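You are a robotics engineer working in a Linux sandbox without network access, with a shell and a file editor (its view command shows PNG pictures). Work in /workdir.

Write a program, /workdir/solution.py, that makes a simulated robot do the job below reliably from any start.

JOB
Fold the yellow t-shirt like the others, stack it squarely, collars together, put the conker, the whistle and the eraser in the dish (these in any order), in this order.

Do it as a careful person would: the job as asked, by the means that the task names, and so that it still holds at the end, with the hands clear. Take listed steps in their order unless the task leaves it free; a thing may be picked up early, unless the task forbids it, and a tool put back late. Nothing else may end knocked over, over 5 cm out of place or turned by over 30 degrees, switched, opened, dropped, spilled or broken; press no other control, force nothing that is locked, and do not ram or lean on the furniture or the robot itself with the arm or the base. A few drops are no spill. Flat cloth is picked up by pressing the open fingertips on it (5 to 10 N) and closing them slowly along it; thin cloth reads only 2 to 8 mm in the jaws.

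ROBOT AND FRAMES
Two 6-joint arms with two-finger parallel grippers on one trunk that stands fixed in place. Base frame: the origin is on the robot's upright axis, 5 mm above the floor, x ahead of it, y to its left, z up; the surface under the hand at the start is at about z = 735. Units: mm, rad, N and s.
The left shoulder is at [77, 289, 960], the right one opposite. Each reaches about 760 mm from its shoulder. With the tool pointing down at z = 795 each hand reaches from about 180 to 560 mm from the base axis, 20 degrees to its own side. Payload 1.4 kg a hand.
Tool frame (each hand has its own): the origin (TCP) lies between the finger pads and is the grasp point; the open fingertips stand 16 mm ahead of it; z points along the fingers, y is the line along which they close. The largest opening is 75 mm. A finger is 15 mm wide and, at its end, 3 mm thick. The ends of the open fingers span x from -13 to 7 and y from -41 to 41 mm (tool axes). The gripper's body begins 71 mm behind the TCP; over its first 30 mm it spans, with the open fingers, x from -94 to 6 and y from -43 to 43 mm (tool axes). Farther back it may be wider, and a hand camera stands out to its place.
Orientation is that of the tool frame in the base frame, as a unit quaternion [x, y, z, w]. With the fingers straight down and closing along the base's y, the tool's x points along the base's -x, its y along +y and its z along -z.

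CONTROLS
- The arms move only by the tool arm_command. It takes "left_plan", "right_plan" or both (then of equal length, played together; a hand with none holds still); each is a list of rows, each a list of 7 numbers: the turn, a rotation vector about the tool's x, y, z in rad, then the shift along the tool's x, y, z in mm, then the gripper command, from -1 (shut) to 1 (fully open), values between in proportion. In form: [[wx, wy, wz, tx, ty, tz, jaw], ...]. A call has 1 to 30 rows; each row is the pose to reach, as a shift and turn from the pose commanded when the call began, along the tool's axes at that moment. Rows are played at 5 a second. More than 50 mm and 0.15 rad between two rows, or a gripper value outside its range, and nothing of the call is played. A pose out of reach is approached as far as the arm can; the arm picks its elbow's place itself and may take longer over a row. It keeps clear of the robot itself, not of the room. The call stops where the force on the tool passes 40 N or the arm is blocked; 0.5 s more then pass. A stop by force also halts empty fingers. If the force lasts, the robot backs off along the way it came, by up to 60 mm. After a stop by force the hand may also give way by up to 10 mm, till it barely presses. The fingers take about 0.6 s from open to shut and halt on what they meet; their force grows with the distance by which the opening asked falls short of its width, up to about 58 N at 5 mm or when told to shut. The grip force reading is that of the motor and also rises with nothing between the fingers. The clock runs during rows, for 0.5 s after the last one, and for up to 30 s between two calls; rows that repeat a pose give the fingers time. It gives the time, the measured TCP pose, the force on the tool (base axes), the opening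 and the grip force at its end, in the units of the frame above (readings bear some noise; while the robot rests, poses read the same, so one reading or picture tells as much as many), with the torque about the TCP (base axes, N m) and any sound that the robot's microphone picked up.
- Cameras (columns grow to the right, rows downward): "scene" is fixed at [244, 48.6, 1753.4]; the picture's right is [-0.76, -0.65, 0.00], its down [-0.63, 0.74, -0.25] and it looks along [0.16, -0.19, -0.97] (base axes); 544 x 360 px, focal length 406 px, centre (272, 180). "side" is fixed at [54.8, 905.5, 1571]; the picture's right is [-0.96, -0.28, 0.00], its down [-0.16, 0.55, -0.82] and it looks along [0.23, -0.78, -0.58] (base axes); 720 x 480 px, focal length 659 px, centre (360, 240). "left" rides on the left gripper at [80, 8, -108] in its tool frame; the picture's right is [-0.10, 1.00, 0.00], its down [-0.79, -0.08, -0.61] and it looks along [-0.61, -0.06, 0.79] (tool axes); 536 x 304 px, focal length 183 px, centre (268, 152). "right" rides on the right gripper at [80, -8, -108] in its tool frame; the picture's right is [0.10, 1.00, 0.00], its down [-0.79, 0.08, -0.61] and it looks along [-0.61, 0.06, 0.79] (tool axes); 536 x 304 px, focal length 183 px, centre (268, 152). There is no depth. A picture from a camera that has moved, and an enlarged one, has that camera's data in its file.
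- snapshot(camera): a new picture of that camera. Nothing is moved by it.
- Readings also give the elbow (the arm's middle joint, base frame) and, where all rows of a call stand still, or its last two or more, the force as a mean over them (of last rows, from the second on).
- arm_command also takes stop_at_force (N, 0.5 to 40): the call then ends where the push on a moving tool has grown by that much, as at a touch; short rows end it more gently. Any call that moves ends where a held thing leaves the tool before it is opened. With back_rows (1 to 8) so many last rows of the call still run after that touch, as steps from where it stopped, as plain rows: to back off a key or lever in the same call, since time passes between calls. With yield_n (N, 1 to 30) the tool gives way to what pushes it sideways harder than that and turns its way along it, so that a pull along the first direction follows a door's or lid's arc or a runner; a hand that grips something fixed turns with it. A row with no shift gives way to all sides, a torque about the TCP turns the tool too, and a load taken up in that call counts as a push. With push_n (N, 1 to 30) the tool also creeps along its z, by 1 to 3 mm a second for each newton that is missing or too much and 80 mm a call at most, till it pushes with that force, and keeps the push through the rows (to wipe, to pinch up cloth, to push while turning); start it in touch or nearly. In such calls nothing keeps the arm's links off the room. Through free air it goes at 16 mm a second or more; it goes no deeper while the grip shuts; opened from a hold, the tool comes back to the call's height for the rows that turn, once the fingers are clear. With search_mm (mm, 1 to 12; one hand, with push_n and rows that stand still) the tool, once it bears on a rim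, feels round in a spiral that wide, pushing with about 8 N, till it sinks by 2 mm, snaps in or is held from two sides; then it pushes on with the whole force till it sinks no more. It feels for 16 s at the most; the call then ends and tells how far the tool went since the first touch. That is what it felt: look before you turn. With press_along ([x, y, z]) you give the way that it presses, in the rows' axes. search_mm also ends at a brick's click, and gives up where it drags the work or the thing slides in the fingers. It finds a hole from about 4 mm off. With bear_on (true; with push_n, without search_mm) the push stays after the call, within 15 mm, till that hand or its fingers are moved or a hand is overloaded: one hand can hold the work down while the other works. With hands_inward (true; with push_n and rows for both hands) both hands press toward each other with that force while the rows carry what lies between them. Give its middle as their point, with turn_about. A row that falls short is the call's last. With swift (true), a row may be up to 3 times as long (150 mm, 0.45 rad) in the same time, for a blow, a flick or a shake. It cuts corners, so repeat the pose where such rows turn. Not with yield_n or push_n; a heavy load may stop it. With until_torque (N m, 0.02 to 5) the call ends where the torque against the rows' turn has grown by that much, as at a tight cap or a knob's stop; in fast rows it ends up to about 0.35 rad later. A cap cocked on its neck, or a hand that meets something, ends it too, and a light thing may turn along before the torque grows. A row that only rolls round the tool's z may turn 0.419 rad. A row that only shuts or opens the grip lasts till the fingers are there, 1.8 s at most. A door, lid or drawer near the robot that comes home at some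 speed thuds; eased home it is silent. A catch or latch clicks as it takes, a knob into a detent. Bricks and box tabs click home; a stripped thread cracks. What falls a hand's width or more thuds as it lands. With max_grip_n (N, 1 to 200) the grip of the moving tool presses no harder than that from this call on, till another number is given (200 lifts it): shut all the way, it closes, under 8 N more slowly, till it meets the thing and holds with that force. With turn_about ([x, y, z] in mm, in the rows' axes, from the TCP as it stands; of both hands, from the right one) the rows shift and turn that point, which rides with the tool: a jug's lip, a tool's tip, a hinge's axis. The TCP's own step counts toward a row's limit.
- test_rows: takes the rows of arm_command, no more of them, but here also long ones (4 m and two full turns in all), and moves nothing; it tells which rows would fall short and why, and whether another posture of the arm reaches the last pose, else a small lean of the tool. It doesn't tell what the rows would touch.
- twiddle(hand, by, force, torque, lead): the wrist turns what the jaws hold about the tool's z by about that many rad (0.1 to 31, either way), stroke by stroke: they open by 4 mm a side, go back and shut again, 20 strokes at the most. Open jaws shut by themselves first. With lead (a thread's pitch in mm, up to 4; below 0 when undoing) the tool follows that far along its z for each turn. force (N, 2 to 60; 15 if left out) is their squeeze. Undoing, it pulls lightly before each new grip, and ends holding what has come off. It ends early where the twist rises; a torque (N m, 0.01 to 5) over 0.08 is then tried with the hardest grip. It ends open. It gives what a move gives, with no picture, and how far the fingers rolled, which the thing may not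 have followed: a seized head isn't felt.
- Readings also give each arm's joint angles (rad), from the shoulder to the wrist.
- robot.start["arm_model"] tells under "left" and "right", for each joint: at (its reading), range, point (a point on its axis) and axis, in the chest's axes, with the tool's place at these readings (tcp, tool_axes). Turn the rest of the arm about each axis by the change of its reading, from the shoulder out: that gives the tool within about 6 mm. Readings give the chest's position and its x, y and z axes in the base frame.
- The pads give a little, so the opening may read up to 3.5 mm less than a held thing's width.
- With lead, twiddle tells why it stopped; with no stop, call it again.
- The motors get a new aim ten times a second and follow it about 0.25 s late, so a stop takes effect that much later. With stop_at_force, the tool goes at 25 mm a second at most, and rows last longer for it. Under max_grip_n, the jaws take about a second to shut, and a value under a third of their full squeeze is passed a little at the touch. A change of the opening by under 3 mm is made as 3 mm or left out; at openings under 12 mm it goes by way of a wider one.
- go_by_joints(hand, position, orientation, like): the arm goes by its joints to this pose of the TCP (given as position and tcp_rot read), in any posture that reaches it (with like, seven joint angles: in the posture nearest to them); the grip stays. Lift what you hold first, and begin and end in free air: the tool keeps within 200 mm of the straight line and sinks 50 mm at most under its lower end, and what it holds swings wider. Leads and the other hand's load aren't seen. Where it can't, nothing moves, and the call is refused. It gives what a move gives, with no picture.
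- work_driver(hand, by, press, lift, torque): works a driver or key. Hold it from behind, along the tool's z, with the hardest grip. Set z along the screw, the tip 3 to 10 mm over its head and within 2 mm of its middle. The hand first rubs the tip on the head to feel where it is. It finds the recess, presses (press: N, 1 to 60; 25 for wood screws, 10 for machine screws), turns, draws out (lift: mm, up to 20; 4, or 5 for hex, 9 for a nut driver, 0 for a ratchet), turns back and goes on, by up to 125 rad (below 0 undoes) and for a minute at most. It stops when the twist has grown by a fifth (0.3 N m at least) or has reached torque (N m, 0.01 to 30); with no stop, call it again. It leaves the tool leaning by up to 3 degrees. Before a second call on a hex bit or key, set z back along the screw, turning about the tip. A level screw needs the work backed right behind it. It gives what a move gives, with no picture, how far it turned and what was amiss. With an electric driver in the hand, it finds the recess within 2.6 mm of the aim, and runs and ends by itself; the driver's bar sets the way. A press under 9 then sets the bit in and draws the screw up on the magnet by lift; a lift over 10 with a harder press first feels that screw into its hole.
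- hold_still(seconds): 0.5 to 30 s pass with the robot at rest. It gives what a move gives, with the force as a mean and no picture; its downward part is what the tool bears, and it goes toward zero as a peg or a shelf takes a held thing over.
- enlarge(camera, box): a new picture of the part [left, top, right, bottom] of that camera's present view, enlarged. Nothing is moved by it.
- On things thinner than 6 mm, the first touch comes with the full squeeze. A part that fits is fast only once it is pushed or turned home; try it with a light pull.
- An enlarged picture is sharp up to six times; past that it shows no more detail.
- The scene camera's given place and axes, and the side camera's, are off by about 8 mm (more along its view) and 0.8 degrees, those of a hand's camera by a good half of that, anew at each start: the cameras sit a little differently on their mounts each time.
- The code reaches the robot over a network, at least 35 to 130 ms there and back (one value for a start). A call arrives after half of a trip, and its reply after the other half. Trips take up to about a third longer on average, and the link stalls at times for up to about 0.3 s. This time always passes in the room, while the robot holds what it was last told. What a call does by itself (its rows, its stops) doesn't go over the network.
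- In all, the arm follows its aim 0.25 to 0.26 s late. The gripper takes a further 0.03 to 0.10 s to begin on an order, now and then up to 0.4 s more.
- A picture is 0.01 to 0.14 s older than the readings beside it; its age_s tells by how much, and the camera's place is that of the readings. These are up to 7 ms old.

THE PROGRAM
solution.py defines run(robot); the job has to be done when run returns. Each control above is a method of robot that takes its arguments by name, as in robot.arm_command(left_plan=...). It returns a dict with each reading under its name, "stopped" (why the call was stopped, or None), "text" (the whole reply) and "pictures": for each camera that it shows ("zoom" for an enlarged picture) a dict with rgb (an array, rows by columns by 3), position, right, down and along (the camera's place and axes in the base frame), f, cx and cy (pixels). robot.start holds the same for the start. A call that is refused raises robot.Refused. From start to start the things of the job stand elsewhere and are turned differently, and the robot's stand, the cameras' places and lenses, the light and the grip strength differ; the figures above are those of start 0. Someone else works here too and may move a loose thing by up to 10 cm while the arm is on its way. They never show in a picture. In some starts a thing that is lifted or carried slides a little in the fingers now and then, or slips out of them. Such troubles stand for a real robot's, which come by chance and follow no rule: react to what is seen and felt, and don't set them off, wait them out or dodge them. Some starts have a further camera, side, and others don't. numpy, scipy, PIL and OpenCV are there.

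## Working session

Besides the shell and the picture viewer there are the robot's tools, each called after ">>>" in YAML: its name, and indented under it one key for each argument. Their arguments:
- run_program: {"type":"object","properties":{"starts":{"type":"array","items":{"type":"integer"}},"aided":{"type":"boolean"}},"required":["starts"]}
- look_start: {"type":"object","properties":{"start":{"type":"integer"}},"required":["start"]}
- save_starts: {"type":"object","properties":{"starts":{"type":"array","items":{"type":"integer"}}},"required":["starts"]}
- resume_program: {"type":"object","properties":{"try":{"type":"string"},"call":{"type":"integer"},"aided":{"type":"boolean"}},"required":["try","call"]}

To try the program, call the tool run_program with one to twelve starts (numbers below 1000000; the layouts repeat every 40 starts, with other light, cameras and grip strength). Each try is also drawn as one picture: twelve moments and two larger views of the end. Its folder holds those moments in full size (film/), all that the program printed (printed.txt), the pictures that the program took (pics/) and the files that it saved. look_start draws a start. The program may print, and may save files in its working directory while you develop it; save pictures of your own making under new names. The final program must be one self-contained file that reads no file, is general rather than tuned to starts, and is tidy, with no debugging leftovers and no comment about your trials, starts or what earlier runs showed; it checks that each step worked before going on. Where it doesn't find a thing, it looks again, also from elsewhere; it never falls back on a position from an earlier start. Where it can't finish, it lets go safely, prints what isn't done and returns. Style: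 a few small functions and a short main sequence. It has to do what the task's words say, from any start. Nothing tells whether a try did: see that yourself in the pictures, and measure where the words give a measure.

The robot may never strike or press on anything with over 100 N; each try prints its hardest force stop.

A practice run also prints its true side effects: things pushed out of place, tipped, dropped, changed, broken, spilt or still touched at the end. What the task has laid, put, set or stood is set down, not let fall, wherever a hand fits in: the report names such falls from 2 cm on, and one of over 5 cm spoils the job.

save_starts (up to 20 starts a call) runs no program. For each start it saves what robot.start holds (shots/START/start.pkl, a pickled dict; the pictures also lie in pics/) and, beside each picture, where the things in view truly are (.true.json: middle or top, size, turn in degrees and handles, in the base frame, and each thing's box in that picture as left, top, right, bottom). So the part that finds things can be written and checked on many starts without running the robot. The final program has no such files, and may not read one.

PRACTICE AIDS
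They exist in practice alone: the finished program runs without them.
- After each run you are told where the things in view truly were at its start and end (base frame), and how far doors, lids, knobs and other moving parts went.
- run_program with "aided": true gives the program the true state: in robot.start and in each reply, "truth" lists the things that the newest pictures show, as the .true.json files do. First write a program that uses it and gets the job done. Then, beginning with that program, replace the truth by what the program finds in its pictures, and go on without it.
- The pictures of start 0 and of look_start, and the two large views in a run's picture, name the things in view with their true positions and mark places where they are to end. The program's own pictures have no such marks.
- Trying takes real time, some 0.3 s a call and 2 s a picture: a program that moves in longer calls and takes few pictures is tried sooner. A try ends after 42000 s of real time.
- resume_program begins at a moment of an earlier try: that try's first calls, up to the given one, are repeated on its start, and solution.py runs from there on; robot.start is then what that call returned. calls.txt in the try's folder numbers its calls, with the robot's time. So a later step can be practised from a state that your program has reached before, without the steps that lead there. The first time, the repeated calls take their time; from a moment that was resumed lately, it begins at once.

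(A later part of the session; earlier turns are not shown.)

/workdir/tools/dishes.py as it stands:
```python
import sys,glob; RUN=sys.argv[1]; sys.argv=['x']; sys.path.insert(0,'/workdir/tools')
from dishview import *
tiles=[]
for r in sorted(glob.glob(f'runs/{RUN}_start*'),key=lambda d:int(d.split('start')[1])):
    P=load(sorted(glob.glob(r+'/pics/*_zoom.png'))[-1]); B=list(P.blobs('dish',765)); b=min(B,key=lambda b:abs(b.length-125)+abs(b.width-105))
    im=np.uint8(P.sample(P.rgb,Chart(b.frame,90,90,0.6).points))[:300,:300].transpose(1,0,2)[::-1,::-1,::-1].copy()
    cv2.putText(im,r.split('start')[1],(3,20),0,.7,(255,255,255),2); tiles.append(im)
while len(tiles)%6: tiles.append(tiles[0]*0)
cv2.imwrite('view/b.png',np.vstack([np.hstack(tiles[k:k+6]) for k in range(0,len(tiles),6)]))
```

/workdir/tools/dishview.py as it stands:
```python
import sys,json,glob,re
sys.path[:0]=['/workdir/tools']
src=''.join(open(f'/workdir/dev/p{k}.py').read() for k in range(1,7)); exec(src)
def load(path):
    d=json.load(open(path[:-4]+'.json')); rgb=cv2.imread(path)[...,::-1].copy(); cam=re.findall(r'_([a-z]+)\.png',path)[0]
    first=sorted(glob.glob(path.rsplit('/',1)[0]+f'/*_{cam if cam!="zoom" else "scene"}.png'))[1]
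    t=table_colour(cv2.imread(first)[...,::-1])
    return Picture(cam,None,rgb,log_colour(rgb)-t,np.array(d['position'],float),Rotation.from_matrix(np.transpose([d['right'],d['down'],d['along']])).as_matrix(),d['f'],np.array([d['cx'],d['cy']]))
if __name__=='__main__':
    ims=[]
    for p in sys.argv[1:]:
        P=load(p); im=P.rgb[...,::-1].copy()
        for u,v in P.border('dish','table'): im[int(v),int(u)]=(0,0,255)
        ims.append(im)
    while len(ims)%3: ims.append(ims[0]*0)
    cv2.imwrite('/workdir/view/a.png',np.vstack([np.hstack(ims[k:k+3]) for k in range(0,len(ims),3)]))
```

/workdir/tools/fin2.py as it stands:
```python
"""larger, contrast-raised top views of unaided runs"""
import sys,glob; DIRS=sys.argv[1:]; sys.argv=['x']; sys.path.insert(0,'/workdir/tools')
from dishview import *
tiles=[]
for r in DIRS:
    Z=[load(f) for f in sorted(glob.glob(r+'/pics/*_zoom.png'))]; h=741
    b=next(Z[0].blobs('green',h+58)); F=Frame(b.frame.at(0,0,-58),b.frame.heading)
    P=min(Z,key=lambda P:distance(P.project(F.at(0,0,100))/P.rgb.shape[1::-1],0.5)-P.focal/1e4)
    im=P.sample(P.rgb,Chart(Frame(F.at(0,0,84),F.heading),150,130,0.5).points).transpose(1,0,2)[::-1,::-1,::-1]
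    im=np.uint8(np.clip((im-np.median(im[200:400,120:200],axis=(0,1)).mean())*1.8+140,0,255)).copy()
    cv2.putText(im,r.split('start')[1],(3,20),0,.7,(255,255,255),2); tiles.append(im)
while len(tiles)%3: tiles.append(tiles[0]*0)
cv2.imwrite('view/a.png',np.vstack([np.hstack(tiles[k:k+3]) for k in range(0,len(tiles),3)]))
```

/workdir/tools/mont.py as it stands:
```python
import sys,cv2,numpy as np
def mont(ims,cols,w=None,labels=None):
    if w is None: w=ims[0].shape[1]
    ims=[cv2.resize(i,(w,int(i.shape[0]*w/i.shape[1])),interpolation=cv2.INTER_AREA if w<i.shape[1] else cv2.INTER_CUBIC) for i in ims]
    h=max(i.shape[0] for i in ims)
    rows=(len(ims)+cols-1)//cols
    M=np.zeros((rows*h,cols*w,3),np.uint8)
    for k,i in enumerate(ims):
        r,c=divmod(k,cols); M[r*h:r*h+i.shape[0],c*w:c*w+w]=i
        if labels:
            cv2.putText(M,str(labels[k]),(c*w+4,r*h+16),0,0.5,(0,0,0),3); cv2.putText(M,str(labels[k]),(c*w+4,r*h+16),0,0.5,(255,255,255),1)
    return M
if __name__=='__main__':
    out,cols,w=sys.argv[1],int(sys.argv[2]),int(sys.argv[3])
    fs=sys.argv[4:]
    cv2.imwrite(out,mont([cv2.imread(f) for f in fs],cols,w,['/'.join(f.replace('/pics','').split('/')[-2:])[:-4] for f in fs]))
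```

```bash
cd /workdir && cp final_f.py solution.py && for s in 812 803 827 802; do echo == $s; grep -v '  AT' runs/075_start$s/out.txt | cut -c1-190; done; python3 tools/mont.py view/a.png 4 400 runs/075_start{812,803,827,802}/x_top0.png runs/075_start{812,803,827,802}/x_top.png; ls runs/075_start827
```

```text
== 812
CAL [0.7 0.4 1.3] 0.0 [-0.1  0.3  0.8  2.7  1.4 -0.7] [ 0.3 -0.3 -0.  -0.2  2.4  1.5]
PLAN [510.  87.] -90 rS 594 block 0 places 29
SEEN shirt l 4.1 [228.   2.] 0
PINCH left 3.5 85 14
PINCH right 3.8 85 16
HOLD 3.2 3.5
SEEN half s 2.1 [333.  80.] -2
SHIRT half corners [[435, 152, 1], [426, -160, 1], [406, -129, 22], [333, 183, 0]] neck [429. -10.   7.] top 37 open 0.45 size None
SEEN half l 2.3 [332.  80.] -2
PINCH left 6.5 0 32
PINCH right 4.9 89 30
SHIRT c3 corners [[105, 156, 369], [95, 118, 185], [6, 107, 99], [17, 169, 282]] neck [ 75. 103. 355.] top 423 open 0.13 size None
SHIRT c4 corners [[105, 156, 359], [95, 115, 175], [3, 97, 89], [16, 170, 272]] neck [ 74. 102. 344.] top 413 open 0.13 size None
SHIRT c5 corners [[110, -86, 181], [108, -28, 64], [25, 54, 67], [19, -73, 95]] neck [  83. -129.  186.] top 243 open 0.21 size None
HOLD 3.5 4.6
SHIRT c6 corners [[103, 40, 63], [104, -31, 63], [26, 55, 62], [19, -40, 76]] neck [ 80. -14.  86.] top 114 open 0.24 size None
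FINAL [-117. -103.] [107.  92.] [225. 195.]
SHIRT end corners [[102, 36, 63], [101, -33, 63], [26, 55, 63], [17, -41, 74]] neck [ 87. -17.  73.] top 96 open 0.25 size None
FINAL [-120. -104.] [104.  92.] [224. 196.]
== 803
CAL [0.8 0.6 0.8] 0.0 [ 0.  -0.6  0.1  2.7  2.  -3. ] [-0.1 -0.6  0.6 -0.7  0.5 -4.2]
PLAN [510.  77.] -90 rS 587 block 0 places 38
SEEN shirt l 3.6 [230.   4.] 1
PINCH left 3.4 85 14
PINCH right 2.9 70 36
HOLD 3.4 2.9
SEEN half s 2.4 [330.  87.] 0
SHIRT half corners [[437, 149, 0], [413, -177, 8], [393, -165, 14], [327, 174, 0]] neck [440.  -0.   5.] top 32 open 0.49 size None
SEEN half l 2.5 [336.  84.] 0
PINCH left 6.0 0 32
PINCH right 5.2 89 30
SHIRT c3 corners [[101, 189, 395], [86, 119, 164], [15, 97, 94], [25, 174, 284]] neck [ 81. 114. 350.] top 421 open 0.12 size None
SHIRT c4 corners [[99, 187, 399], [95, 117, 168], [30, 97, 93], [30, 173, 284]] neck [ 81. 111. 353.] top 423 open 0.13 size None
SHIRT c5 corners [[106, -62, 200], [95, -4, 65], [25, 60, 64], [19, -59, 100]] neck [  84. -129.  188.] top 245 open 0.21 size None
HOLD 5.2 4.7
SHIRT c6 corners [[98, 76, 62], [93, -1, 62], [25, 60, 62], [24, -30, 70]] neck [85.  0. 87.] top 117 open 0.23 size None
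FINAL [-105.  -92.] [119. 102.] [224. 194.]
SHIRT end corners [[99, 76, 62], [93, -8, 62], [25, 60, 62], [24, -30, 70]] neck [102.  -8.  69.] top 107 open 0.25 size None
FINAL [-107.  -95.] [116. 101.] [223. 196.]
== 827
CAL [1.4 0.3 2.4] 0.2 [-0.9 -0.2  0.7  0.8 -0.8 -2.5] [ 0.9  0.6  1.2  5.5  1.7 -2.2]
PLAN [510.  77.] -90 rS 587 block 0 places 53
SEEN shirt l 3.9 [230.   4.] 0
PINCH left 3.8 85 14
PINCH right 3.2 85 26
HOLD 3.5 3.2
SEEN half s 2.4 [332.  82.] 0
SHIRT half corners [[435, 147, 0], [409, -175, 0], [390, -149, 7], [326, 170, -1]] neck [439.  -1.   2.] top 31 open 0.49 size None
SEEN half l 2.9 [332.  86.] 0
PINCH left 4.8 0 32
PINCH right 5.1 89 30
SHIRT c3 corners [[98, 175, 373], [91, 116, 177], [32, 108, 103], [15, 169, 276]] neck [ 82. 106. 362.] top 421 open 0.12 size None
SHIRT c4 corners [[98, 174, 359], [88, 112, 163], [28, 105, 91], [14, 169, 264]] neck [ 81. 105. 349.] top 408 open 0.12 size None
SHIRT c5 corners [[99, -71, 188], [103, -13, 64], [50, 54, 65], [17, -68, 91]] neck [  89. -128.  195.] top 242 open 0.21 size None
HOLD 4.2 4.8
SHIRT c6 corners [[89, 52, 62], [97, -13, 62], [50, 55, 61], [15, -40, 69]] neck [86.  4. 93.] top 111 open 0.24 size None
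FINAL [-107.  -92.] [119.  96.] [226. 188.]
SHIRT end corners [[89, 51, 62], [98, -16, 62], [50, 54, 61], [15, -40, 70]] neck [98.  9. 66.] top 95 open 0.26 size None
FINAL [-107.  -93.] [119.  96.] [225. 189.]
== 802
CAL [-1.   0.1  0.8] 0.6 [-0.9 -0.3 -0.1  0.3 -1.3  3.2] [-0.9 -0.3  0.2 -1.3 -2.9 -1. ]
PLAN [540.  67.] -90 rS 604 block 0 places 48
SEEN shirt s 3.1 [227. -11.] 0
SEEN shirt l 2.9 [229.   4.] 0
PINCH left 3.5 85 14
PINCH right 3.5 80 36
HOLD 3.2 3.2
SEEN half s 2.6 [330.  79.] -1
SHIRT half corners [[437, 160, 1], [423, -114, -42], [347, -137, -79], [337, 177, 0]] neck [434.  -2.   7.] top 30 open 0.48 size None
SEEN half l 2.7 [339.  81.] 0
PINCH left 5.0 0 32
PINCH right 4.2 88 34
SHIRT c3 corners [[90, 139, 393], [102, 127, 175], [12, 109, 92], [30, 156, 283]] neck [ 84. 117. 346.] top 417 open 0.11 size None
SHIRT c4 corners [[89, 139, 390], [97, 131, 172], [5, 115, 90], [26, 158, 282]] neck [ 82. 117. 343.] top 414 open 0.11 size None
SHIRT c5 corners [[91, -99, 200], [96, -11, 65], [12, 61, 66], [17, -78, 93]] neck [  82. -121.  177.] top 234 open 0.2 size None
HOLD 4.0 4.0
SHIRT c6 corners [[95, 49, 67], [95, -8, 63], [13, 62, 62], [23, -42, 71]] neck [85. -5. 90.] top 107 open 0.24 size None
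FINAL [-109.  -89.] [118.  95.] [227. 184.]
SHIRT end corners [[95, 49, 63], [94, -9, 63], [12, 62, 62], [22, -41, 71]] neck [97. -7. 73.] top 95 open 0.25 size None
FINAL [-110.  -90.] [118.  95.] [227. 185.]
c3.pkl
c4.pkl
c5.pkl
c6.pkl
calls.txt
end.pkl
film
film.png
first.pkl
half.pkl
out.txt
pics
printed.txt
solution.py
x_3half_scene.png
x_6b_side.png
x_6hang_side.png
x_7over_side.png
x_8rel_side.png
x_9end_scene.png
x_9end_side.png
x_c3_scene.png
x_c4_scene.png
x_c5_scene.png
x_c6_scene.png
x_p3_left.png
x_p4_right.png
x_top.png
x_top0.png
```

View /workdir/view/a.png

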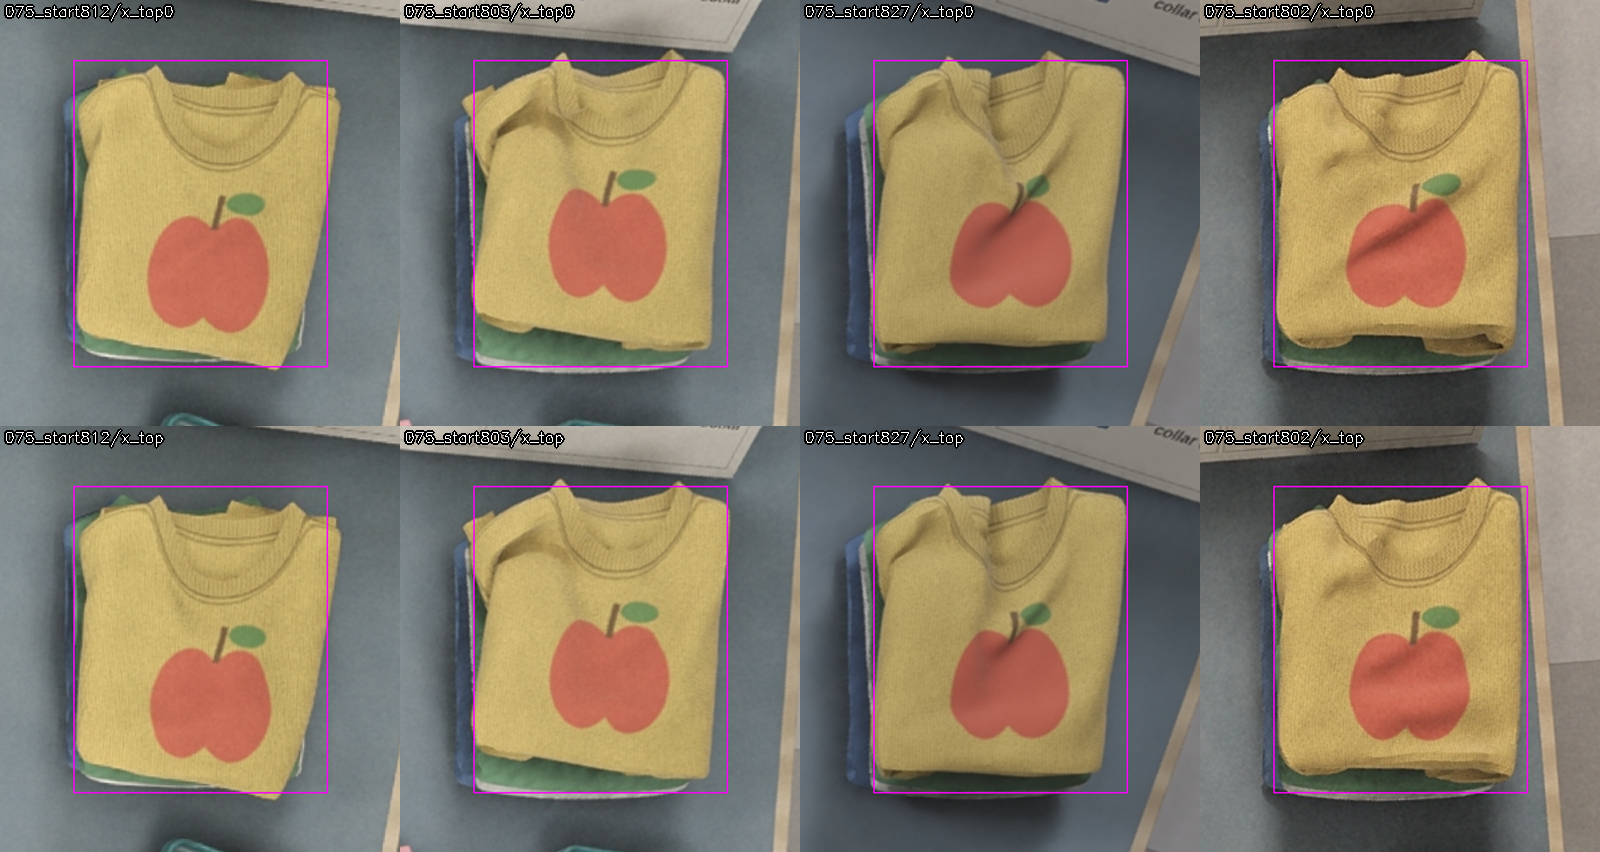

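```bash
cd /workdir && cp final_f.py solution.py && md5sum solution.py final_f.py
```

```text
79fa10af561f43dce7e00897a2767302  solution.py
79fa10af561f43dce7e00897a2767302  final_f.py
```

>>> run_program:
  starts: [816,817,819,820,822,823,824,825,828,830,831,833]

```text
start 816: the program ran to its end; ended at 294 s after 141 calls; force stops 0; side effects: none; picture: runs/076_start816/film.png
truly, at the start (base frame, mm): yellow t-shirt middle [536.0, 227.0, 738.0], its own corners (two of the hem, then the upper outer ends) [[341.0, 435.0, 738.0], [276.0, 108.0, 738.0], [599.0, -43.0, 739.0], [697.0, 452.0, 739.0]], the middle of its top edge [735.0, 187.0, 738.0], 100% lying open; conker middle [316.0, -184.0, 748.0], turned 138.0 degrees; finds dish top [324.0, -292.0, 740.0], turned -96.0 degrees; whistle middle [429.0, 4.0, 745.0], turned 15.0 degrees; eraser middle [329.0, -12.0, 744.0], turned -58.0 degrees; dish middle [324.0, -292.0, 750.0], turned -96.0 degrees; folded green t-shirt middle [557.0, -189.0, 788.0], turned -105.0 degrees; folded white t-shirt middle [558.0, -202.0, 767.0], turned -104.0 degrees; folded blue t-shirt middle [565.0, -199.0, 746.0], turned -106.0 degrees
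truly, at the end (base frame, mm): yellow t-shirt middle [548.0, -188.0, 811.0], its own corners (two of the hem, then the upper outer ends) [[653.0, -171.0, 800.0], [639.0, -210.0, 800.0], [592.0, -133.0, 799.0], [561.0, -231.0, 810.0]], the middle of its top edge [655.0, -214.0, 800.0], 26% lying open; conker middle [325.0, -262.0, 752.0], turned -51.0 degrees; finds dish top [324.0, -292.0, 740.0], turned -96.0 degrees; whistle middle [296.0, -301.0, 749.0], turned -80.0 degrees; eraser middle [333.0, -313.0, 748.0], turned -96.0 degrees

start 817: the program ran to its end; ended at 299 s after 138 calls; force stops 0; side effects: none; picture: runs/076_start817/film.png
truly, at the start (base frame, mm): yellow t-shirt middle [576.0, 220.0, 749.0], its own corners (two of the hem, then the upper outer ends) [[371.0, 419.0, 748.0], [322.0, 89.0, 749.0], [652.0, -46.0, 750.0], [726.0, 453.0, 750.0]], the middle of its top edge [776.0, 190.0, 748.0], 100% lying open; conker middle [322.0, -169.0, 759.0], turned 15.0 degrees; finds dish top [341.0, -282.0, 751.0], turned -97.0 degrees; whistle middle [320.0, 13.0, 756.0], turned -132.0 degrees; eraser middle [469.0, 20.0, 755.0], turned -77.0 degrees; dish middle [341.0, -282.0, 761.0], turned -97.0 degrees; folded green t-shirt middle [560.0, -211.0, 799.0], turned -89.0 degrees; folded white t-shirt middle [567.0, -214.0, 777.0], turned -88.0 degrees; folded blue t-shirt middle [572.0, -210.0, 757.0], turned -91.0 degrees
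truly, at the end (base frame, mm): yellow t-shirt middle [557.0, -213.0, 822.0], its own corners (two of the hem, then the upper outer ends) [[660.0, -179.0, 811.0], [670.0, -250.0, 811.0], [593.0, -162.0, 810.0], [583.0, -251.0, 818.0]], the middle of its top edge [657.0, -211.0, 815.0], 26% lying open; conker middle [340.0, -250.0, 763.0], turned 53.0 degrees; finds dish top [341.0, -282.0, 751.0], turned -97.0 degrees; whistle middle [343.0, -305.0, 760.0], turned -57.0 degrees; eraser middle [314.0, -298.0, 759.0], turned -112.0 degrees

start 819: the program ran to its end; ended at 381 s after 170 calls; force stops 0; side effects: none; picture: runs/076_start819/film.png
truly, at the start (base frame, mm): yellow t-shirt middle [485.0, 421.0, 735.0], its own corners (two of the hem, then the upper outer ends) [[239.0, 567.0, 734.0], [269.0, 235.0, 735.0], [621.0, 180.0, 735.0], [577.0, 683.0, 736.0]], the middle of its top edge [687.0, 439.0, 734.0], 100% lying open; conker middle [344.0, -21.0, 745.0], turned -56.0 degrees; finds dish top [390.0, -130.0, 737.0], turned -81.0 degrees; whistle middle [446.0, 136.0, 742.0], turned -85.0 degrees; eraser middle [344.0, 141.0, 741.0], turned 152.0 degrees; dish middle [390.0, -130.0, 747.0], turned -81.0 degrees; folded green t-shirt middle [595.0, -10.0, 785.0], turned -79.0 degrees; folded white t-shirt middle [602.0, -12.0, 763.0], turned -78.0 degrees; folded blue t-shirt middle [607.0, -7.0, 743.0], turned -81.0 degrees
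truly, at the end (base frame, mm): yellow t-shirt middle [589.0, -8.0, 807.0], its own corners (two of the hem, then the upper outer ends) [[683.0, 54.0, 797.0], [697.0, -3.0, 796.0], [607.0, 60.0, 796.0], [626.0, -38.0, 804.0]], the middle of its top edge [693.0, 8.0, 803.0], 26% lying open; conker middle [389.0, -101.0, 749.0], turned 178.0 degrees; finds dish top [389.0, -130.0, 737.0], turned -81.0 degrees; whistle middle [421.0, -141.0, 746.0], turned 97.0 degrees; eraser middle [379.0, -148.0, 745.0], turned -81.0 degrees

start 820: the program ran to its end; ended at 319 s after 153 calls; force stops 0; side effects: none; picture: runs/076_start820/film.png
truly, at the start (base frame, mm): yellow t-shirt middle [460.0, 311.0, 740.0], its own corners (two of the hem, then the upper outer ends) [[215.0, 458.0, 739.0], [242.0, 126.0, 740.0], [593.0, 68.0, 740.0], [554.0, 571.0, 740.0]], the middle of its top edge [662.0, 327.0, 739.0], 100% lying open; conker middle [413.0, -15.0, 749.0], turned -90.0 degrees; finds dish top [403.0, -217.0, 741.0], turned -81.0 degrees; whistle middle [358.0, -89.0, 746.0], turned 63.0 degrees; eraser middle [297.0, 24.0, 745.0], turned 105.0 degrees; dish middle [403.0, -217.0, 751.0], turned -81.0 degrees; folded green t-shirt middle [597.0, -129.0, 789.0], turned -76.0 degrees; folded white t-shirt middle [603.0, -130.0, 768.0], turned -75.0 degrees; folded blue t-shirt middle [608.0, -124.0, 747.0], turned -78.0 degrees
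truly, at the end (base frame, mm): yellow t-shirt middle [598.0, -131.0, 812.0], its own corners (two of the hem, then the upper outer ends) [[696.0, -60.0, 802.0], [718.0, -135.0, 800.0], [626.0, -71.0, 801.0], [631.0, -161.0, 809.0]], the middle of its top edge [692.0, -115.0, 817.0], 26% lying open; conker middle [397.0, -187.0, 753.0], turned 29.0 degrees; finds dish top [403.0, -218.0, 741.0], turned -81.0 degrees; whistle middle [390.0, -243.0, 750.0], turned 131.0 degrees; eraser middle [421.0, -245.0, 749.0], turned -66.0 degrees
Trying again, as a small thing is no longer where it was

start 822: the program ran to its end; ended at 278 s after 137 calls; force stops 0; side effects: none; picture: runs/076_start822/film.png
truly, at the start (base frame, mm): yellow t-shirt middle [543.0, 237.0, 736.0], its own corners (two of the hem, then the upper outer ends) [[313.0, 407.0, 736.0], [309.0, 74.0, 737.0], [654.0, -17.0, 737.0], [661.0, 488.0, 737.0]], the middle of its top edge [745.0, 234.0, 736.0], 100% lying open; conker middle [403.0, -110.0, 746.0], turned 121.0 degrees; finds dish top [374.0, -277.0, 738.0], turned -94.0 degrees; whistle middle [332.0, -105.0, 743.0], turned -139.0 degrees; eraser middle [438.0, 18.0, 742.0], turned -14.0 degrees; dish middle [374.0, -277.0, 748.0], turned -94.0 degrees
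truly, at the end (base frame, mm): yellow t-shirt middle [567.0, -177.0, 809.0], its own corners (two of the hem, then the upper outer ends) [[666.0, -122.0, 802.0], [668.0, -189.0, 798.0], [594.0, -119.0, 798.0], [594.0, -205.0, 815.0]], the middle of its top edge [671.0, -176.0, 818.0], 26% lying open; conker middle [375.0, -246.0, 750.0], turned 150.0 degrees; finds dish top [374.0, -277.0, 738.0], turned -94.0 degrees; whistle middle [360.0, -305.0, 747.0], turned 113.0 degrees; eraser middle [392.0, -293.0, 746.0], turned 72.0 degrees

start 823: the program ran to its end; ended at 367 s after 172 calls; force stops 0; side effects: none; picture: runs/076_start823/film.png
truly, at the start (base frame, mm): yellow t-shirt middle [561.0, 333.0, 740.0], its own corners (two of the hem, then the upper outer ends) [[344.0, 518.0, 740.0], [316.0, 186.0, 740.0], [654.0, 72.0, 741.0], [696.0, 575.0, 741.0]], the middle of its top edge [763.0, 316.0, 740.0], 100% lying open; conker middle [320.0, -30.0, 750.0], turned -92.0 degrees; finds dish top [372.0, -184.0, 742.0], turned -94.0 degrees; whistle middle [433.0, 36.0, 747.0], turned 69.0 degrees; eraser middle [334.0, 87.0, 746.0], turned 48.0 degrees; dish middle [372.0, -184.0, 752.0], turned -94.0 degrees; folded green t-shirt middle [574.0, -132.0, 790.0], turned -89.0 degrees; folded white t-shirt middle [580.0, -135.0, 769.0], turned -88.0 degrees; folded blue t-shirt middle [586.0, -130.0, 748.0], turned -90.0 degrees
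truly, at the end (base frame, mm): yellow t-shirt middle [568.0, -136.0, 813.0], its own corners (two of the hem, then the upper outer ends) [[667.0, -96.0, 802.0], [684.0, -156.0, 802.0], [599.0, -74.0, 801.0], [595.0, -175.0, 810.0]], the middle of its top edge [662.0, -138.0, 807.0], 25% lying open; conker middle [373.0, -156.0, 754.0], turned -46.0 degrees; finds dish top [372.0, -184.0, 742.0], turned -94.0 degrees; whistle middle [340.0, -207.0, 751.0], turned -63.0 degrees; eraser middle [380.0, -207.0, 750.0], turned 87.0 degrees

start 824: the program ran to its end; ended at 361 s after 171 calls; force stops 0; side effects: none; picture: runs/076_start824/film.png
truly, at the start (base frame, mm): yellow t-shirt middle [480.0, 430.0, 744.0], its own corners (two of the hem, then the upper outer ends) [[241.0, 587.0, 744.0], [256.0, 254.0, 744.0], [605.0, 183.0, 745.0], [583.0, 687.0, 745.0]], the middle of its top edge [682.0, 439.0, 743.0], 100% lying open; conker middle [322.0, 94.0, 754.0], turned 171.0 degrees; finds dish top [401.0, -102.0, 746.0], turned -83.0 degrees; whistle middle [422.0, 39.0, 751.0], turned 8.0 degrees; eraser middle [502.0, 157.0, 750.0], turned -46.0 degrees; dish middle [401.0, -102.0, 756.0], turned -83.0 degrees; folded green t-shirt middle [593.0, 7.0, 794.0], turned -81.0 degrees; folded white t-shirt middle [600.0, 3.0, 773.0], turned -80.0 degrees; folded blue t-shirt middle [604.0, 8.0, 752.0], turned -83.0 degrees
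truly, at the end (base frame, mm): yellow t-shirt middle [583.0, 9.0, 815.0], its own corners (two of the hem, then the upper outer ends) [[681.0, 65.0, 806.0], [705.0, -5.0, 806.0], [587.0, 66.0, 805.0], [627.0, -11.0, 813.0]], the middle of its top edge [689.0, 16.0, 813.0], 27% lying open; conker middle [396.0, -78.0, 758.0], turned 135.0 degrees; finds dish top [401.0, -102.0, 746.0], turned -83.0 degrees; whistle middle [379.0, -127.0, 755.0], turned 101.0 degrees; eraser middle [415.0, -124.0, 754.0], turned 97.0 degrees
Trying again, as the fingers missed a small thing

start 825: the program ran to its end; ended at 275 s after 136 calls; force stops 0; side effects: none; picture: runs/076_start825/film.png
truly, at the start (base frame, mm): yellow t-shirt middle [497.0, 254.0, 745.0], its own corners (two of the hem, then the upper outer ends) [[273.0, 430.0, 745.0], [259.0, 97.0, 745.0], [602.0, -3.0, 746.0], [622.0, 501.0, 746.0]], the middle of its top edge [700.0, 245.0, 745.0], 100% lying open; conker middle [283.0, -32.0, 755.0], turned -23.0 degrees; finds dish top [312.0, -241.0, 747.0], turned -86.0 degrees; whistle middle [443.0, -7.0, 752.0], turned -127.0 degrees; eraser middle [343.0, -32.0, 751.0], turned 6.0 degrees; dish middle [312.0, -241.0, 757.0], turned -86.0 degrees; folded green t-shirt middle [532.0, -176.0, 795.0], turned -82.0 degrees; folded white t-shirt middle [538.0, -177.0, 774.0], turned -81.0 degrees; folded blue t-shirt middle [543.0, -172.0, 753.0], turned -84.0 degrees
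truly, at the end (base frame, mm): yellow t-shirt middle [529.0, -178.0, 818.0], its own corners (two of the hem, then the upper outer ends) [[620.0, -116.0, 807.0], [629.0, -176.0, 807.0], [565.0, -121.0, 806.0], [560.0, -208.0, 815.0]], the middle of its top edge [623.0, -158.0, 812.0], 25% lying open; conker middle [310.0, -211.0, 759.0], turned -109.0 degrees; finds dish top [312.0, -241.0, 747.0], turned -86.0 degrees; whistle middle [297.0, -261.0, 756.0], turned 125.0 degrees; eraser middle [328.0, -263.0, 755.0], turned -87.0 degrees

start 828: the program ran to its end; ended at 328 s after 163 calls; force stops 0; side effects: none; picture: runs/076_start828/film.png
truly, at the start (base frame, mm): yellow t-shirt middle [590.0, 242.0, 737.0], its own corners (two of the hem, then the upper outer ends) [[378.0, 432.0, 736.0], [342.0, 101.0, 737.0], [677.0, -21.0, 738.0], [731.0, 481.0, 738.0]], the middle of its top edge [792.0, 220.0, 736.0], 100% lying open; conker middle [426.0, -132.0, 747.0], turned 84.0 degrees; finds dish top [367.0, -267.0, 739.0], turned -94.0 degrees; whistle middle [332.0, -100.0, 744.0], turned 115.0 degrees; eraser middle [408.0, -29.0, 743.0], turned 103.0 degrees; dish middle [367.0, -267.0, 749.0], turned -94.0 degrees; folded green t-shirt middle [589.0, -164.0, 787.0], turned -90.0 degrees; folded white t-shirt middle [595.0, -168.0, 765.0], turned -89.0 degrees; folded blue t-shirt middle [599.0, -164.0, 745.0], turned -92.0 degrees
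truly, at the end (base frame, mm): yellow t-shirt middle [578.0, -165.0, 809.0], its own corners (two of the hem, then the upper outer ends) [[686.0, -123.0, 799.0], [702.0, -193.0, 798.0], [600.0, -110.0, 798.0], [596.0, -197.0, 807.0]], the middle of its top edge [678.0, -169.0, 810.0], 28% lying open; conker middle [362.0, -234.0, 751.0], turned -151.0 degrees; finds dish top [367.0, -267.0, 739.0], turned -94.0 degrees; whistle middle [347.0, -284.0, 748.0], turned 120.0 degrees; eraser middle [383.0, -285.0, 747.0], turned 72.0 degrees
Trying again, as the fingers missed a small thing

start 830: the program ran to its end; ended at 355 s after 165 calls; force stops 0; side effects: none; picture: runs/076_start830/film.png
truly, at the start (base frame, mm): yellow t-shirt middle [578.0, 267.0, 739.0], its own corners (two of the hem, then the upper outer ends) [[377.0, 469.0, 738.0], [322.0, 141.0, 739.0], [650.0, -1.0, 739.0], [733.0, 497.0, 739.0]], the middle of its top edge [778.0, 234.0, 738.0], 100% lying open; conker middle [363.0, -56.0, 748.0], turned -79.0 degrees; finds dish top [357.0, -215.0, 740.0], turned -100.0 degrees; whistle middle [409.0, -7.0, 745.0], turned -174.0 degrees; eraser middle [373.0, 86.0, 744.0], turned -106.0 degrees; dish middle [357.0, -215.0, 750.0], turned -100.0 degrees; folded green t-shirt middle [563.0, -176.0, 788.0], turned -97.0 degrees; folded white t-shirt middle [566.0, -183.0, 767.0], turned -96.0 degrees; folded blue t-shirt middle [571.0, -180.0, 746.0], turned -98.0 degrees
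truly, at the end (base frame, mm): yellow t-shirt middle [552.0, -176.0, 811.0], its own corners (two of the hem, then the upper outer ends) [[662.0, -131.0, 800.0], [644.0, -188.0, 800.0], [584.0, -122.0, 800.0], [587.0, -206.0, 808.0]], the middle of its top edge [659.0, -192.0, 805.0], 26% lying open; conker middle [360.0, -184.0, 752.0], turned -49.0 degrees; finds dish top [357.0, -215.0, 740.0], turned -100.0 degrees; whistle middle [364.0, -243.0, 749.0], turned -92.0 degrees; eraser middle [331.0, -231.0, 748.0], turned -109.0 degrees

start 831: the program ran to its end; ended at 323 s after 147 calls; force stops 0; side effects: none; picture: runs/076_start831/film.png
truly, at the start (base frame, mm): yellow t-shirt middle [531.0, 325.0, 737.0], its own corners (two of the hem, then the upper outer ends) [[323.0, 519.0, 736.0], [281.0, 189.0, 736.0], [614.0, 60.0, 737.0], [670.0, 559.0, 736.0]], the middle of its top edge [733.0, 300.0, 736.0], 100% lying open; conker middle [372.0, -74.0, 746.0], turned 26.0 degrees; finds dish top [377.0, -190.0, 738.0], turned -98.0 degrees; whistle middle [312.0, -56.0, 743.0], turned -104.0 degrees; eraser middle [405.0, 18.0, 742.0], turned 98.0 degrees; dish middle [377.0, -190.0, 748.0], turned -98.0 degrees; folded green t-shirt middle [596.0, -77.0, 786.0], turned -76.0 degrees; folded white t-shirt middle [602.0, -81.0, 765.0], turned -75.0 degrees; folded blue t-shirt middle [606.0, -72.0, 744.0], turned -77.0 degrees
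truly, at the end (base frame, mm): yellow t-shirt middle [597.0, -82.0, 808.0], its own corners (two of the hem, then the upper outer ends) [[686.0, -5.0, 798.0], [712.0, -74.0, 797.0], [614.0, -17.0, 798.0], [632.0, -116.0, 806.0]], the middle of its top edge [698.0, -60.0, 816.0], 26% lying open; conker middle [379.0, -160.0, 750.0], turned 170.0 degrees; finds dish top [377.0, -190.0, 738.0], turned -98.0 degrees; whistle middle [387.0, -215.0, 747.0], turned 82.0 degrees; eraser middle [354.0, -205.0, 746.0], turned 84.0 degrees

start 833: the program ran to its end; ended at 267 s after 132 calls; force stops 0; side effects: none; picture: runs/076_start833/film.png
truly, at the start (base frame, mm): yellow t-shirt middle [526.0, 193.0, 745.0], its own corners (two of the hem, then the upper outer ends) [[298.0, 365.0, 745.0], [291.0, 32.0, 745.0], [635.0, -61.0, 746.0], [646.0, 443.0, 746.0]], the middle of its top edge [729.0, 189.0, 744.0], 100% lying open; conker middle [326.0, -144.0, 755.0], turned -161.0 degrees; finds dish top [365.0, -331.0, 747.0], turned -85.0 degrees; whistle middle [391.0, -184.0, 752.0], turned 37.0 degrees; eraser middle [353.0, -78.0, 751.0], turned 106.0 degrees; dish middle [365.0, -331.0, 757.0], turned -85.0 degrees; folded green t-shirt middle [560.0, -199.0, 795.0], turned -82.0 degrees; folded white t-shirt middle [566.0, -200.0, 774.0], turned -81.0 degrees; folded blue t-shirt middle [571.0, -196.0, 753.0], turned -83.0 degrees
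truly, at the end (base frame, mm): yellow t-shirt middle [551.0, -201.0, 818.0], its own corners (two of the hem, then the upper outer ends) [[648.0, -141.0, 807.0], [653.0, -202.0, 807.0], [564.0, -141.0, 806.0], [588.0, -233.0, 814.0]], the middle of its top edge [650.0, -185.0, 820.0], 26% lying open; conker middle [361.0, -300.0, 759.0], turned 73.0 degrees; finds dish top [365.0, -331.0, 747.0], turned -85.0 degrees; whistle middle [377.0, -352.0, 756.0], turned -64.0 degrees; eraser middle [346.0, -352.0, 755.0], turned 95.0 degrees
```

```bash
cd /workdir && md5sum solution.py && python3 tools/fin.py 076 && python3 tools/dishes.py 076; python3 tools/prot.py 076; grep -H . runs/07[346]_start*/printed.txt
```

```text
79fa10af561f43dce7e00897a2767302  solution.py
816 edges off [4. 0.] [4. 6.] size [223. 187.] green [223. 181.]
817 edges off [ 7. -8.] [1. 4.] size [217. 192.] green [223. 180.]
819 edges off [5. 1.] [8. 8.] size [224. 188.] green [221. 181.]
820 edges off [12. -7.] [5. 6.] size [209. 200.] green [215. 187.]
822 edges off [-1. -2.] [-1.  0.] size [222. 183.] green [221. 181.]
823 edges off [ 5. -6.] [2. 3.] size [219. 190.] green [221. 181.]
824 edges off [ 3. -2.] [ 0. 15.] size [218. 198.] green [221. 182.]
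825 edges off [10. -3.] [6. 3.] size [215. 186.] green [219. 180.]
828 edges off [-1. -3.] [ 2. 11.] size [220. 191.] green [217. 178.]
830 edges off [ 2. -5.] [4. 5.] size [226. 196.] green [224. 187.]
831 edges off [11. -6.] [8. 5.] size [211. 183.] green [213. 172.]
833 edges off [ 4. -1.] [3. 7.] size [219. 186.] green [219. 178.]
12 yellow pct 10/50/90 [[0.0, 6.0, 1.0, 1.0], [2.0, 8.0, 2.0, 3.0], [5.0, 12.0, 7.0, 5.0]] green [2. 8. 3. 2.]
runs/074_start807/printed.txt:Not done: folding and stacking the t-shirt, and putting the conker, the whistle and the eraser in the dish; the right hand cannot reach [818. -52. 971.].
runs/076_start820/printed.txt:Trying again, as a small thing is no longer where it was
runs/076_start824/printed.txt:Trying again, as the fingers missed a small thing
runs/076_start828/printed.txt:Trying again, as the fingers missed a small thing
```

View /workdir/view/a.png

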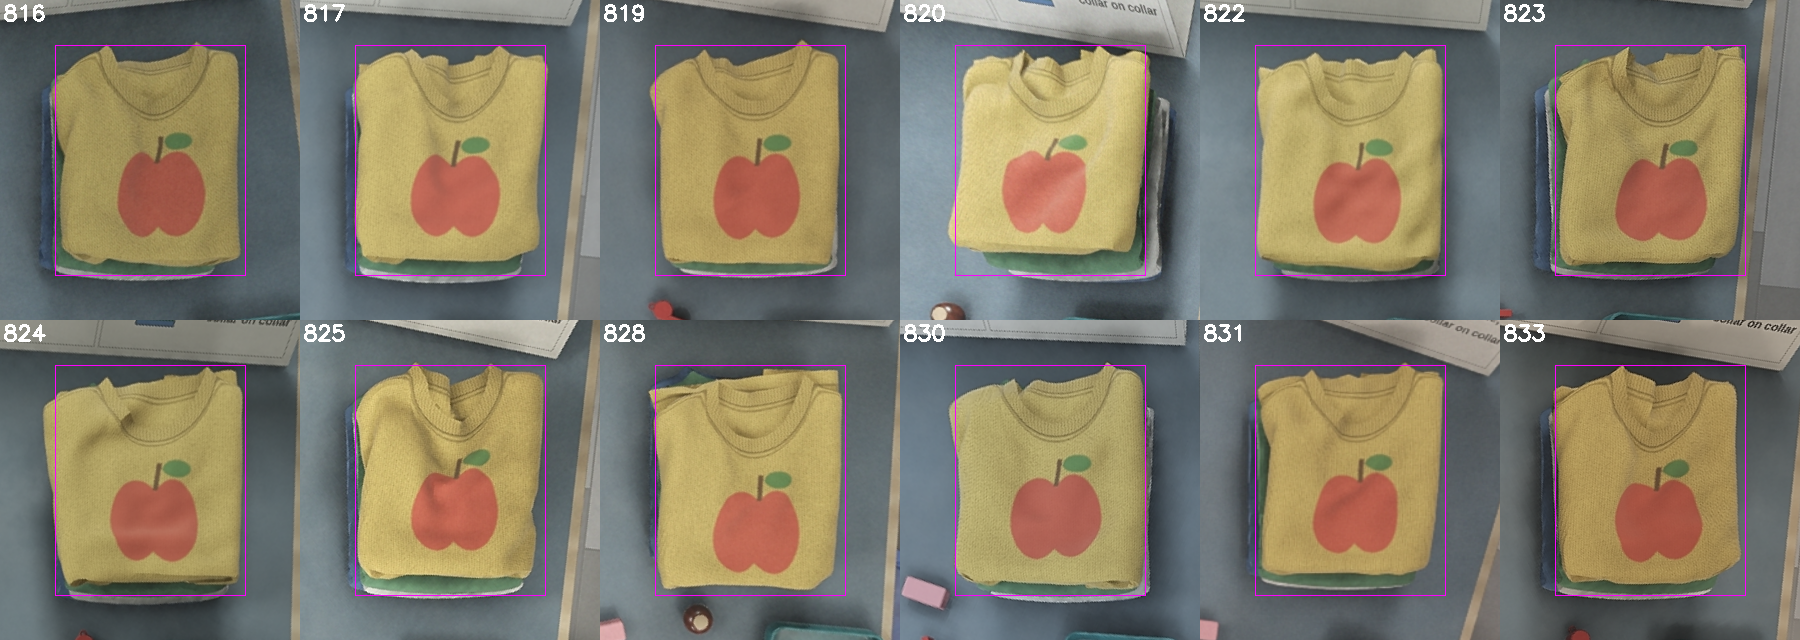

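View /workdir/view/b.png

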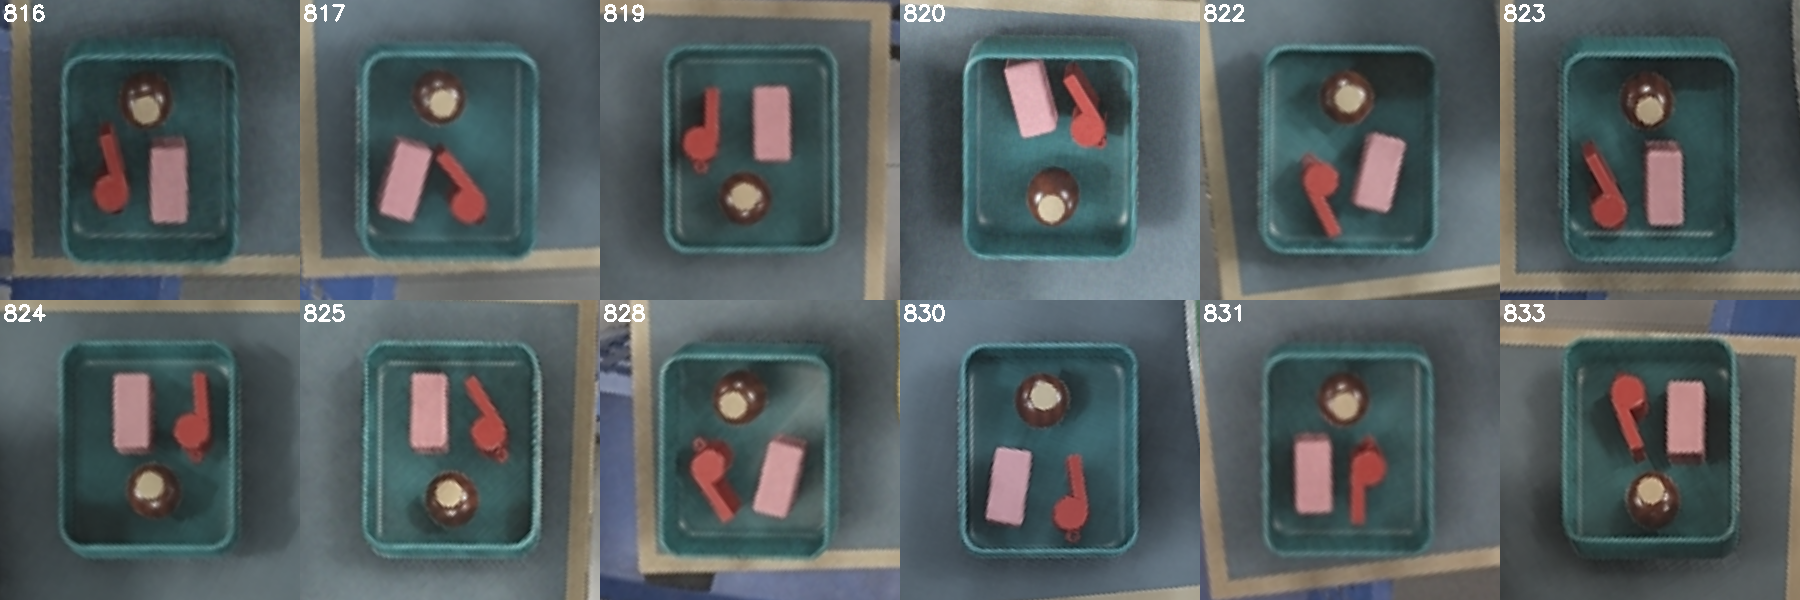

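```bash
cd /workdir && python3 tools/fin2.py runs/076_start{820,824,825} runs/074_start{802,812} runs/076_start828 && for s in 820 824 828; do echo == $s; ls runs/076_start$s/pics/*.png | xargs -n1 basename | tr '\n' ' ' | cut -c280-; echo; done
```

```text
== 820
ne.png 050_scene.png 051_zoom.png 052_scene.png 056_left.png 057_right.png 071_scene.png 072_zoom.png 073_scene.png 074_scene.png 075_zoom.png 079_left.png 080_right.png 107_scene.png 108_zoom.png 109_scene.png 110_scene.png 111_zoom.png 116_right.png 123_scene.png 124_scene.png 125_zoom.png 129_right.png 134_right.png 139_right.png 145_scene.png 146_scene.png 147_zoom.png 151_right.png 156_right.png 161_right.png 166_scene.png 167_scene.png 168_zoom.png 172_right.png 176_right.png 181_scene.png 182_scene.png 183_zoom.png 

== 824
ne.png 049_scene.png 050_zoom.png 051_scene.png 056_left.png 066_scene.png 067_scene.png 068_zoom.png 073_right.png 082_scene.png 083_scene.png 084_zoom.png 091_scene.png 095_left.png 096_right.png 112_scene.png 113_zoom.png 114_scene.png 115_scene.png 116_zoom.png 119_left.png 120_right.png 145_scene.png 146_zoom.png 147_scene.png 148_scene.png 149_zoom.png 153_right.png 158_right.png 164_scene.png 165_scene.png 166_zoom.png 170_right.png 175_right.png 178_right.png 184_scene.png 185_scene.png 186_zoom.png 190_right.png 194_right.png 199_scene.png 200_scene.png 201_zoom.png 

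== 828
ne.png 051_scene.png 052_zoom.png 053_scene.png 061_scene.png 065_left.png 066_right.png 080_scene.png 081_zoom.png 082_scene.png 083_scene.png 084_zoom.png 088_left.png 089_right.png 114_scene.png 115_zoom.png 116_scene.png 117_scene.png 118_zoom.png 122_right.png 127_right.png 133_scene.png 134_scene.png 135_zoom.png 139_right.png 144_right.png 152_scene.png 153_scene.png 154_zoom.png 158_right.png 163_right.png 166_right.png 172_scene.png 173_scene.png 174_zoom.png 178_right.png 183_right.png 186_right.png 192_scene.png 193_scene.png 194_zoom.png 
```

View /workdir/view/a.png

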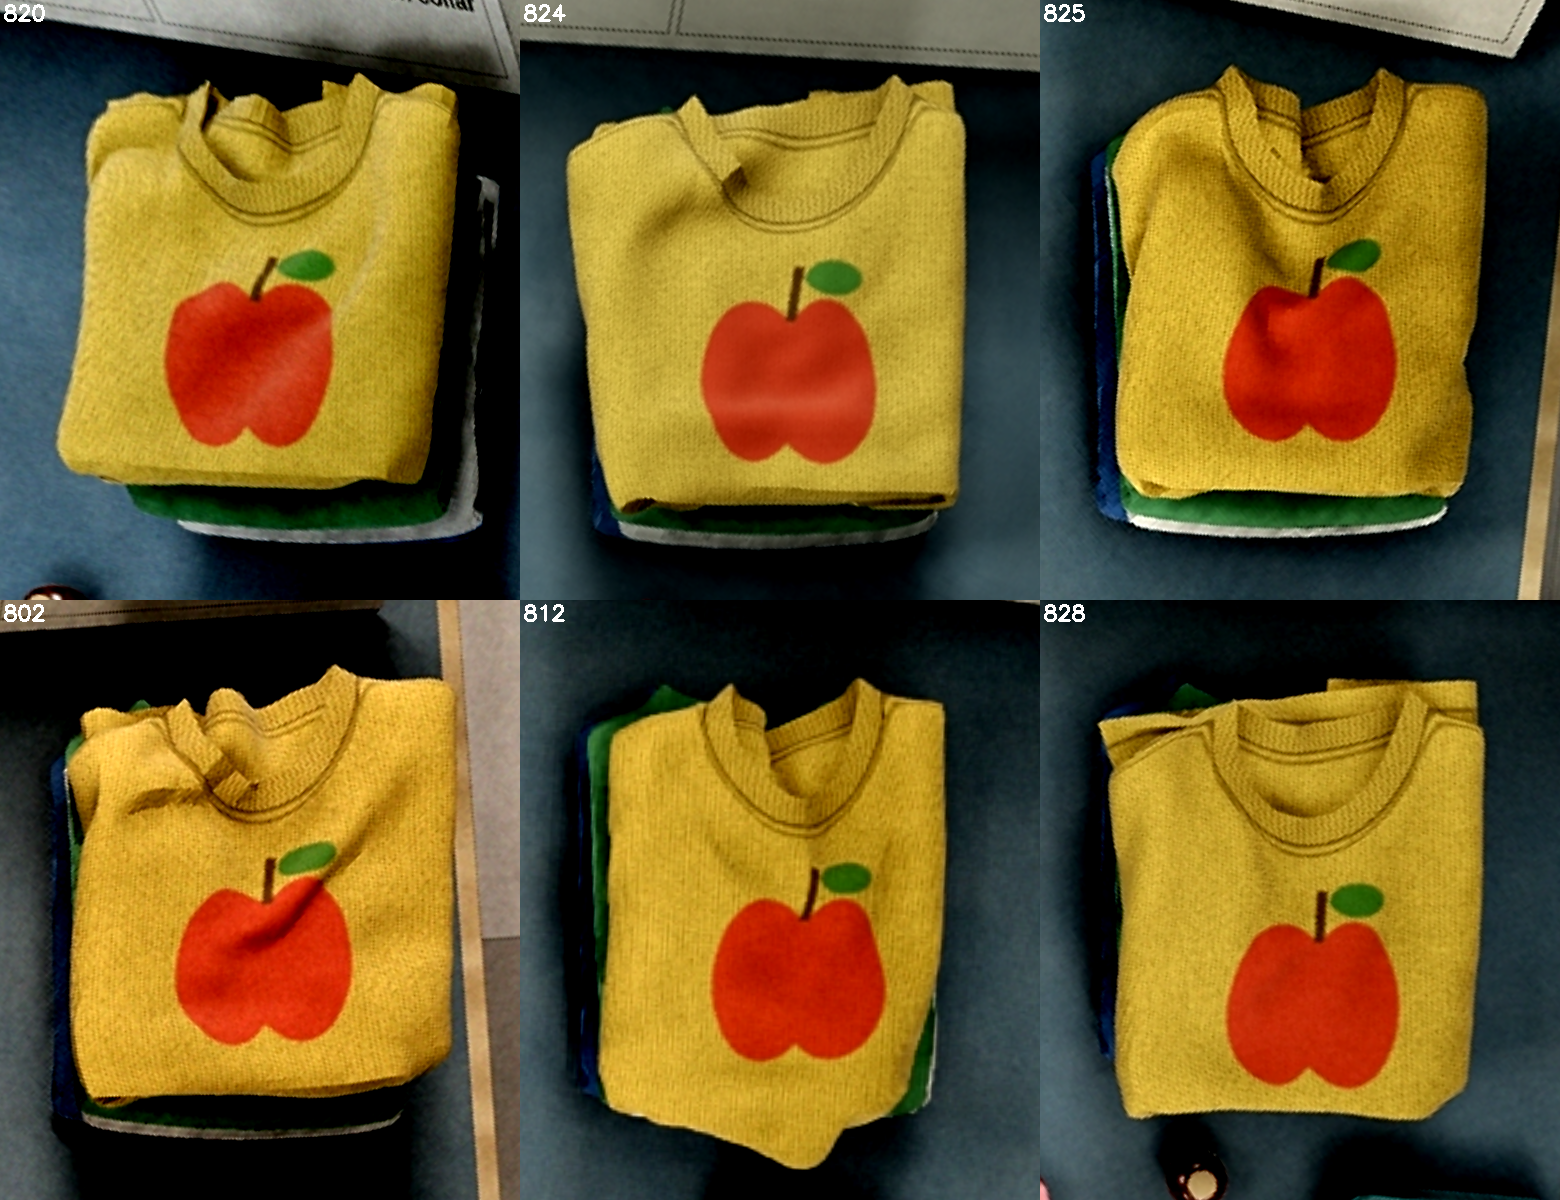

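```bash
cd /workdir && python3 tools/mont.py view/a.png 4 470 runs/076_start820/pics/{111_zoom,116_right,125_zoom,129_right}.png runs/076_start824/pics/{050_zoom,056_left,068_zoom,084_zoom}.png runs/076_start828/pics/{118_zoom,135_zoom,144_right,154_zoom}.png; sed -n '55,64p' runs/076_start824/calls.txt | cut -c1-200; sed -n '138,150p' runs/076_start828/calls.txt | cut -c1-200
```

```text
55 96.4 s snapshot
56 96.5 s enlarge
57 100.8 s arm_command
58 104.2 s arm_command
59 105.6 s arm_command
60 105.7 s snapshot
61 109.7 s arm_command
62 110.8 s arm_command
63 112.0 s arm_command
64 113.9 s arm_command
138 277.6 s snapshot
139 281.1 s arm_command
140 282.4 s arm_command
141 284.4 s arm_command
142 287.6 s arm_command
143 287.7 s snapshot
144 287.8 s snapshot
145 287.9 s enlarge
146 292.1 s arm_command
147 296.4 s arm_command
148 297.8 s arm_command
149 297.8 s snapshot
150 299.8 s arm_command
```

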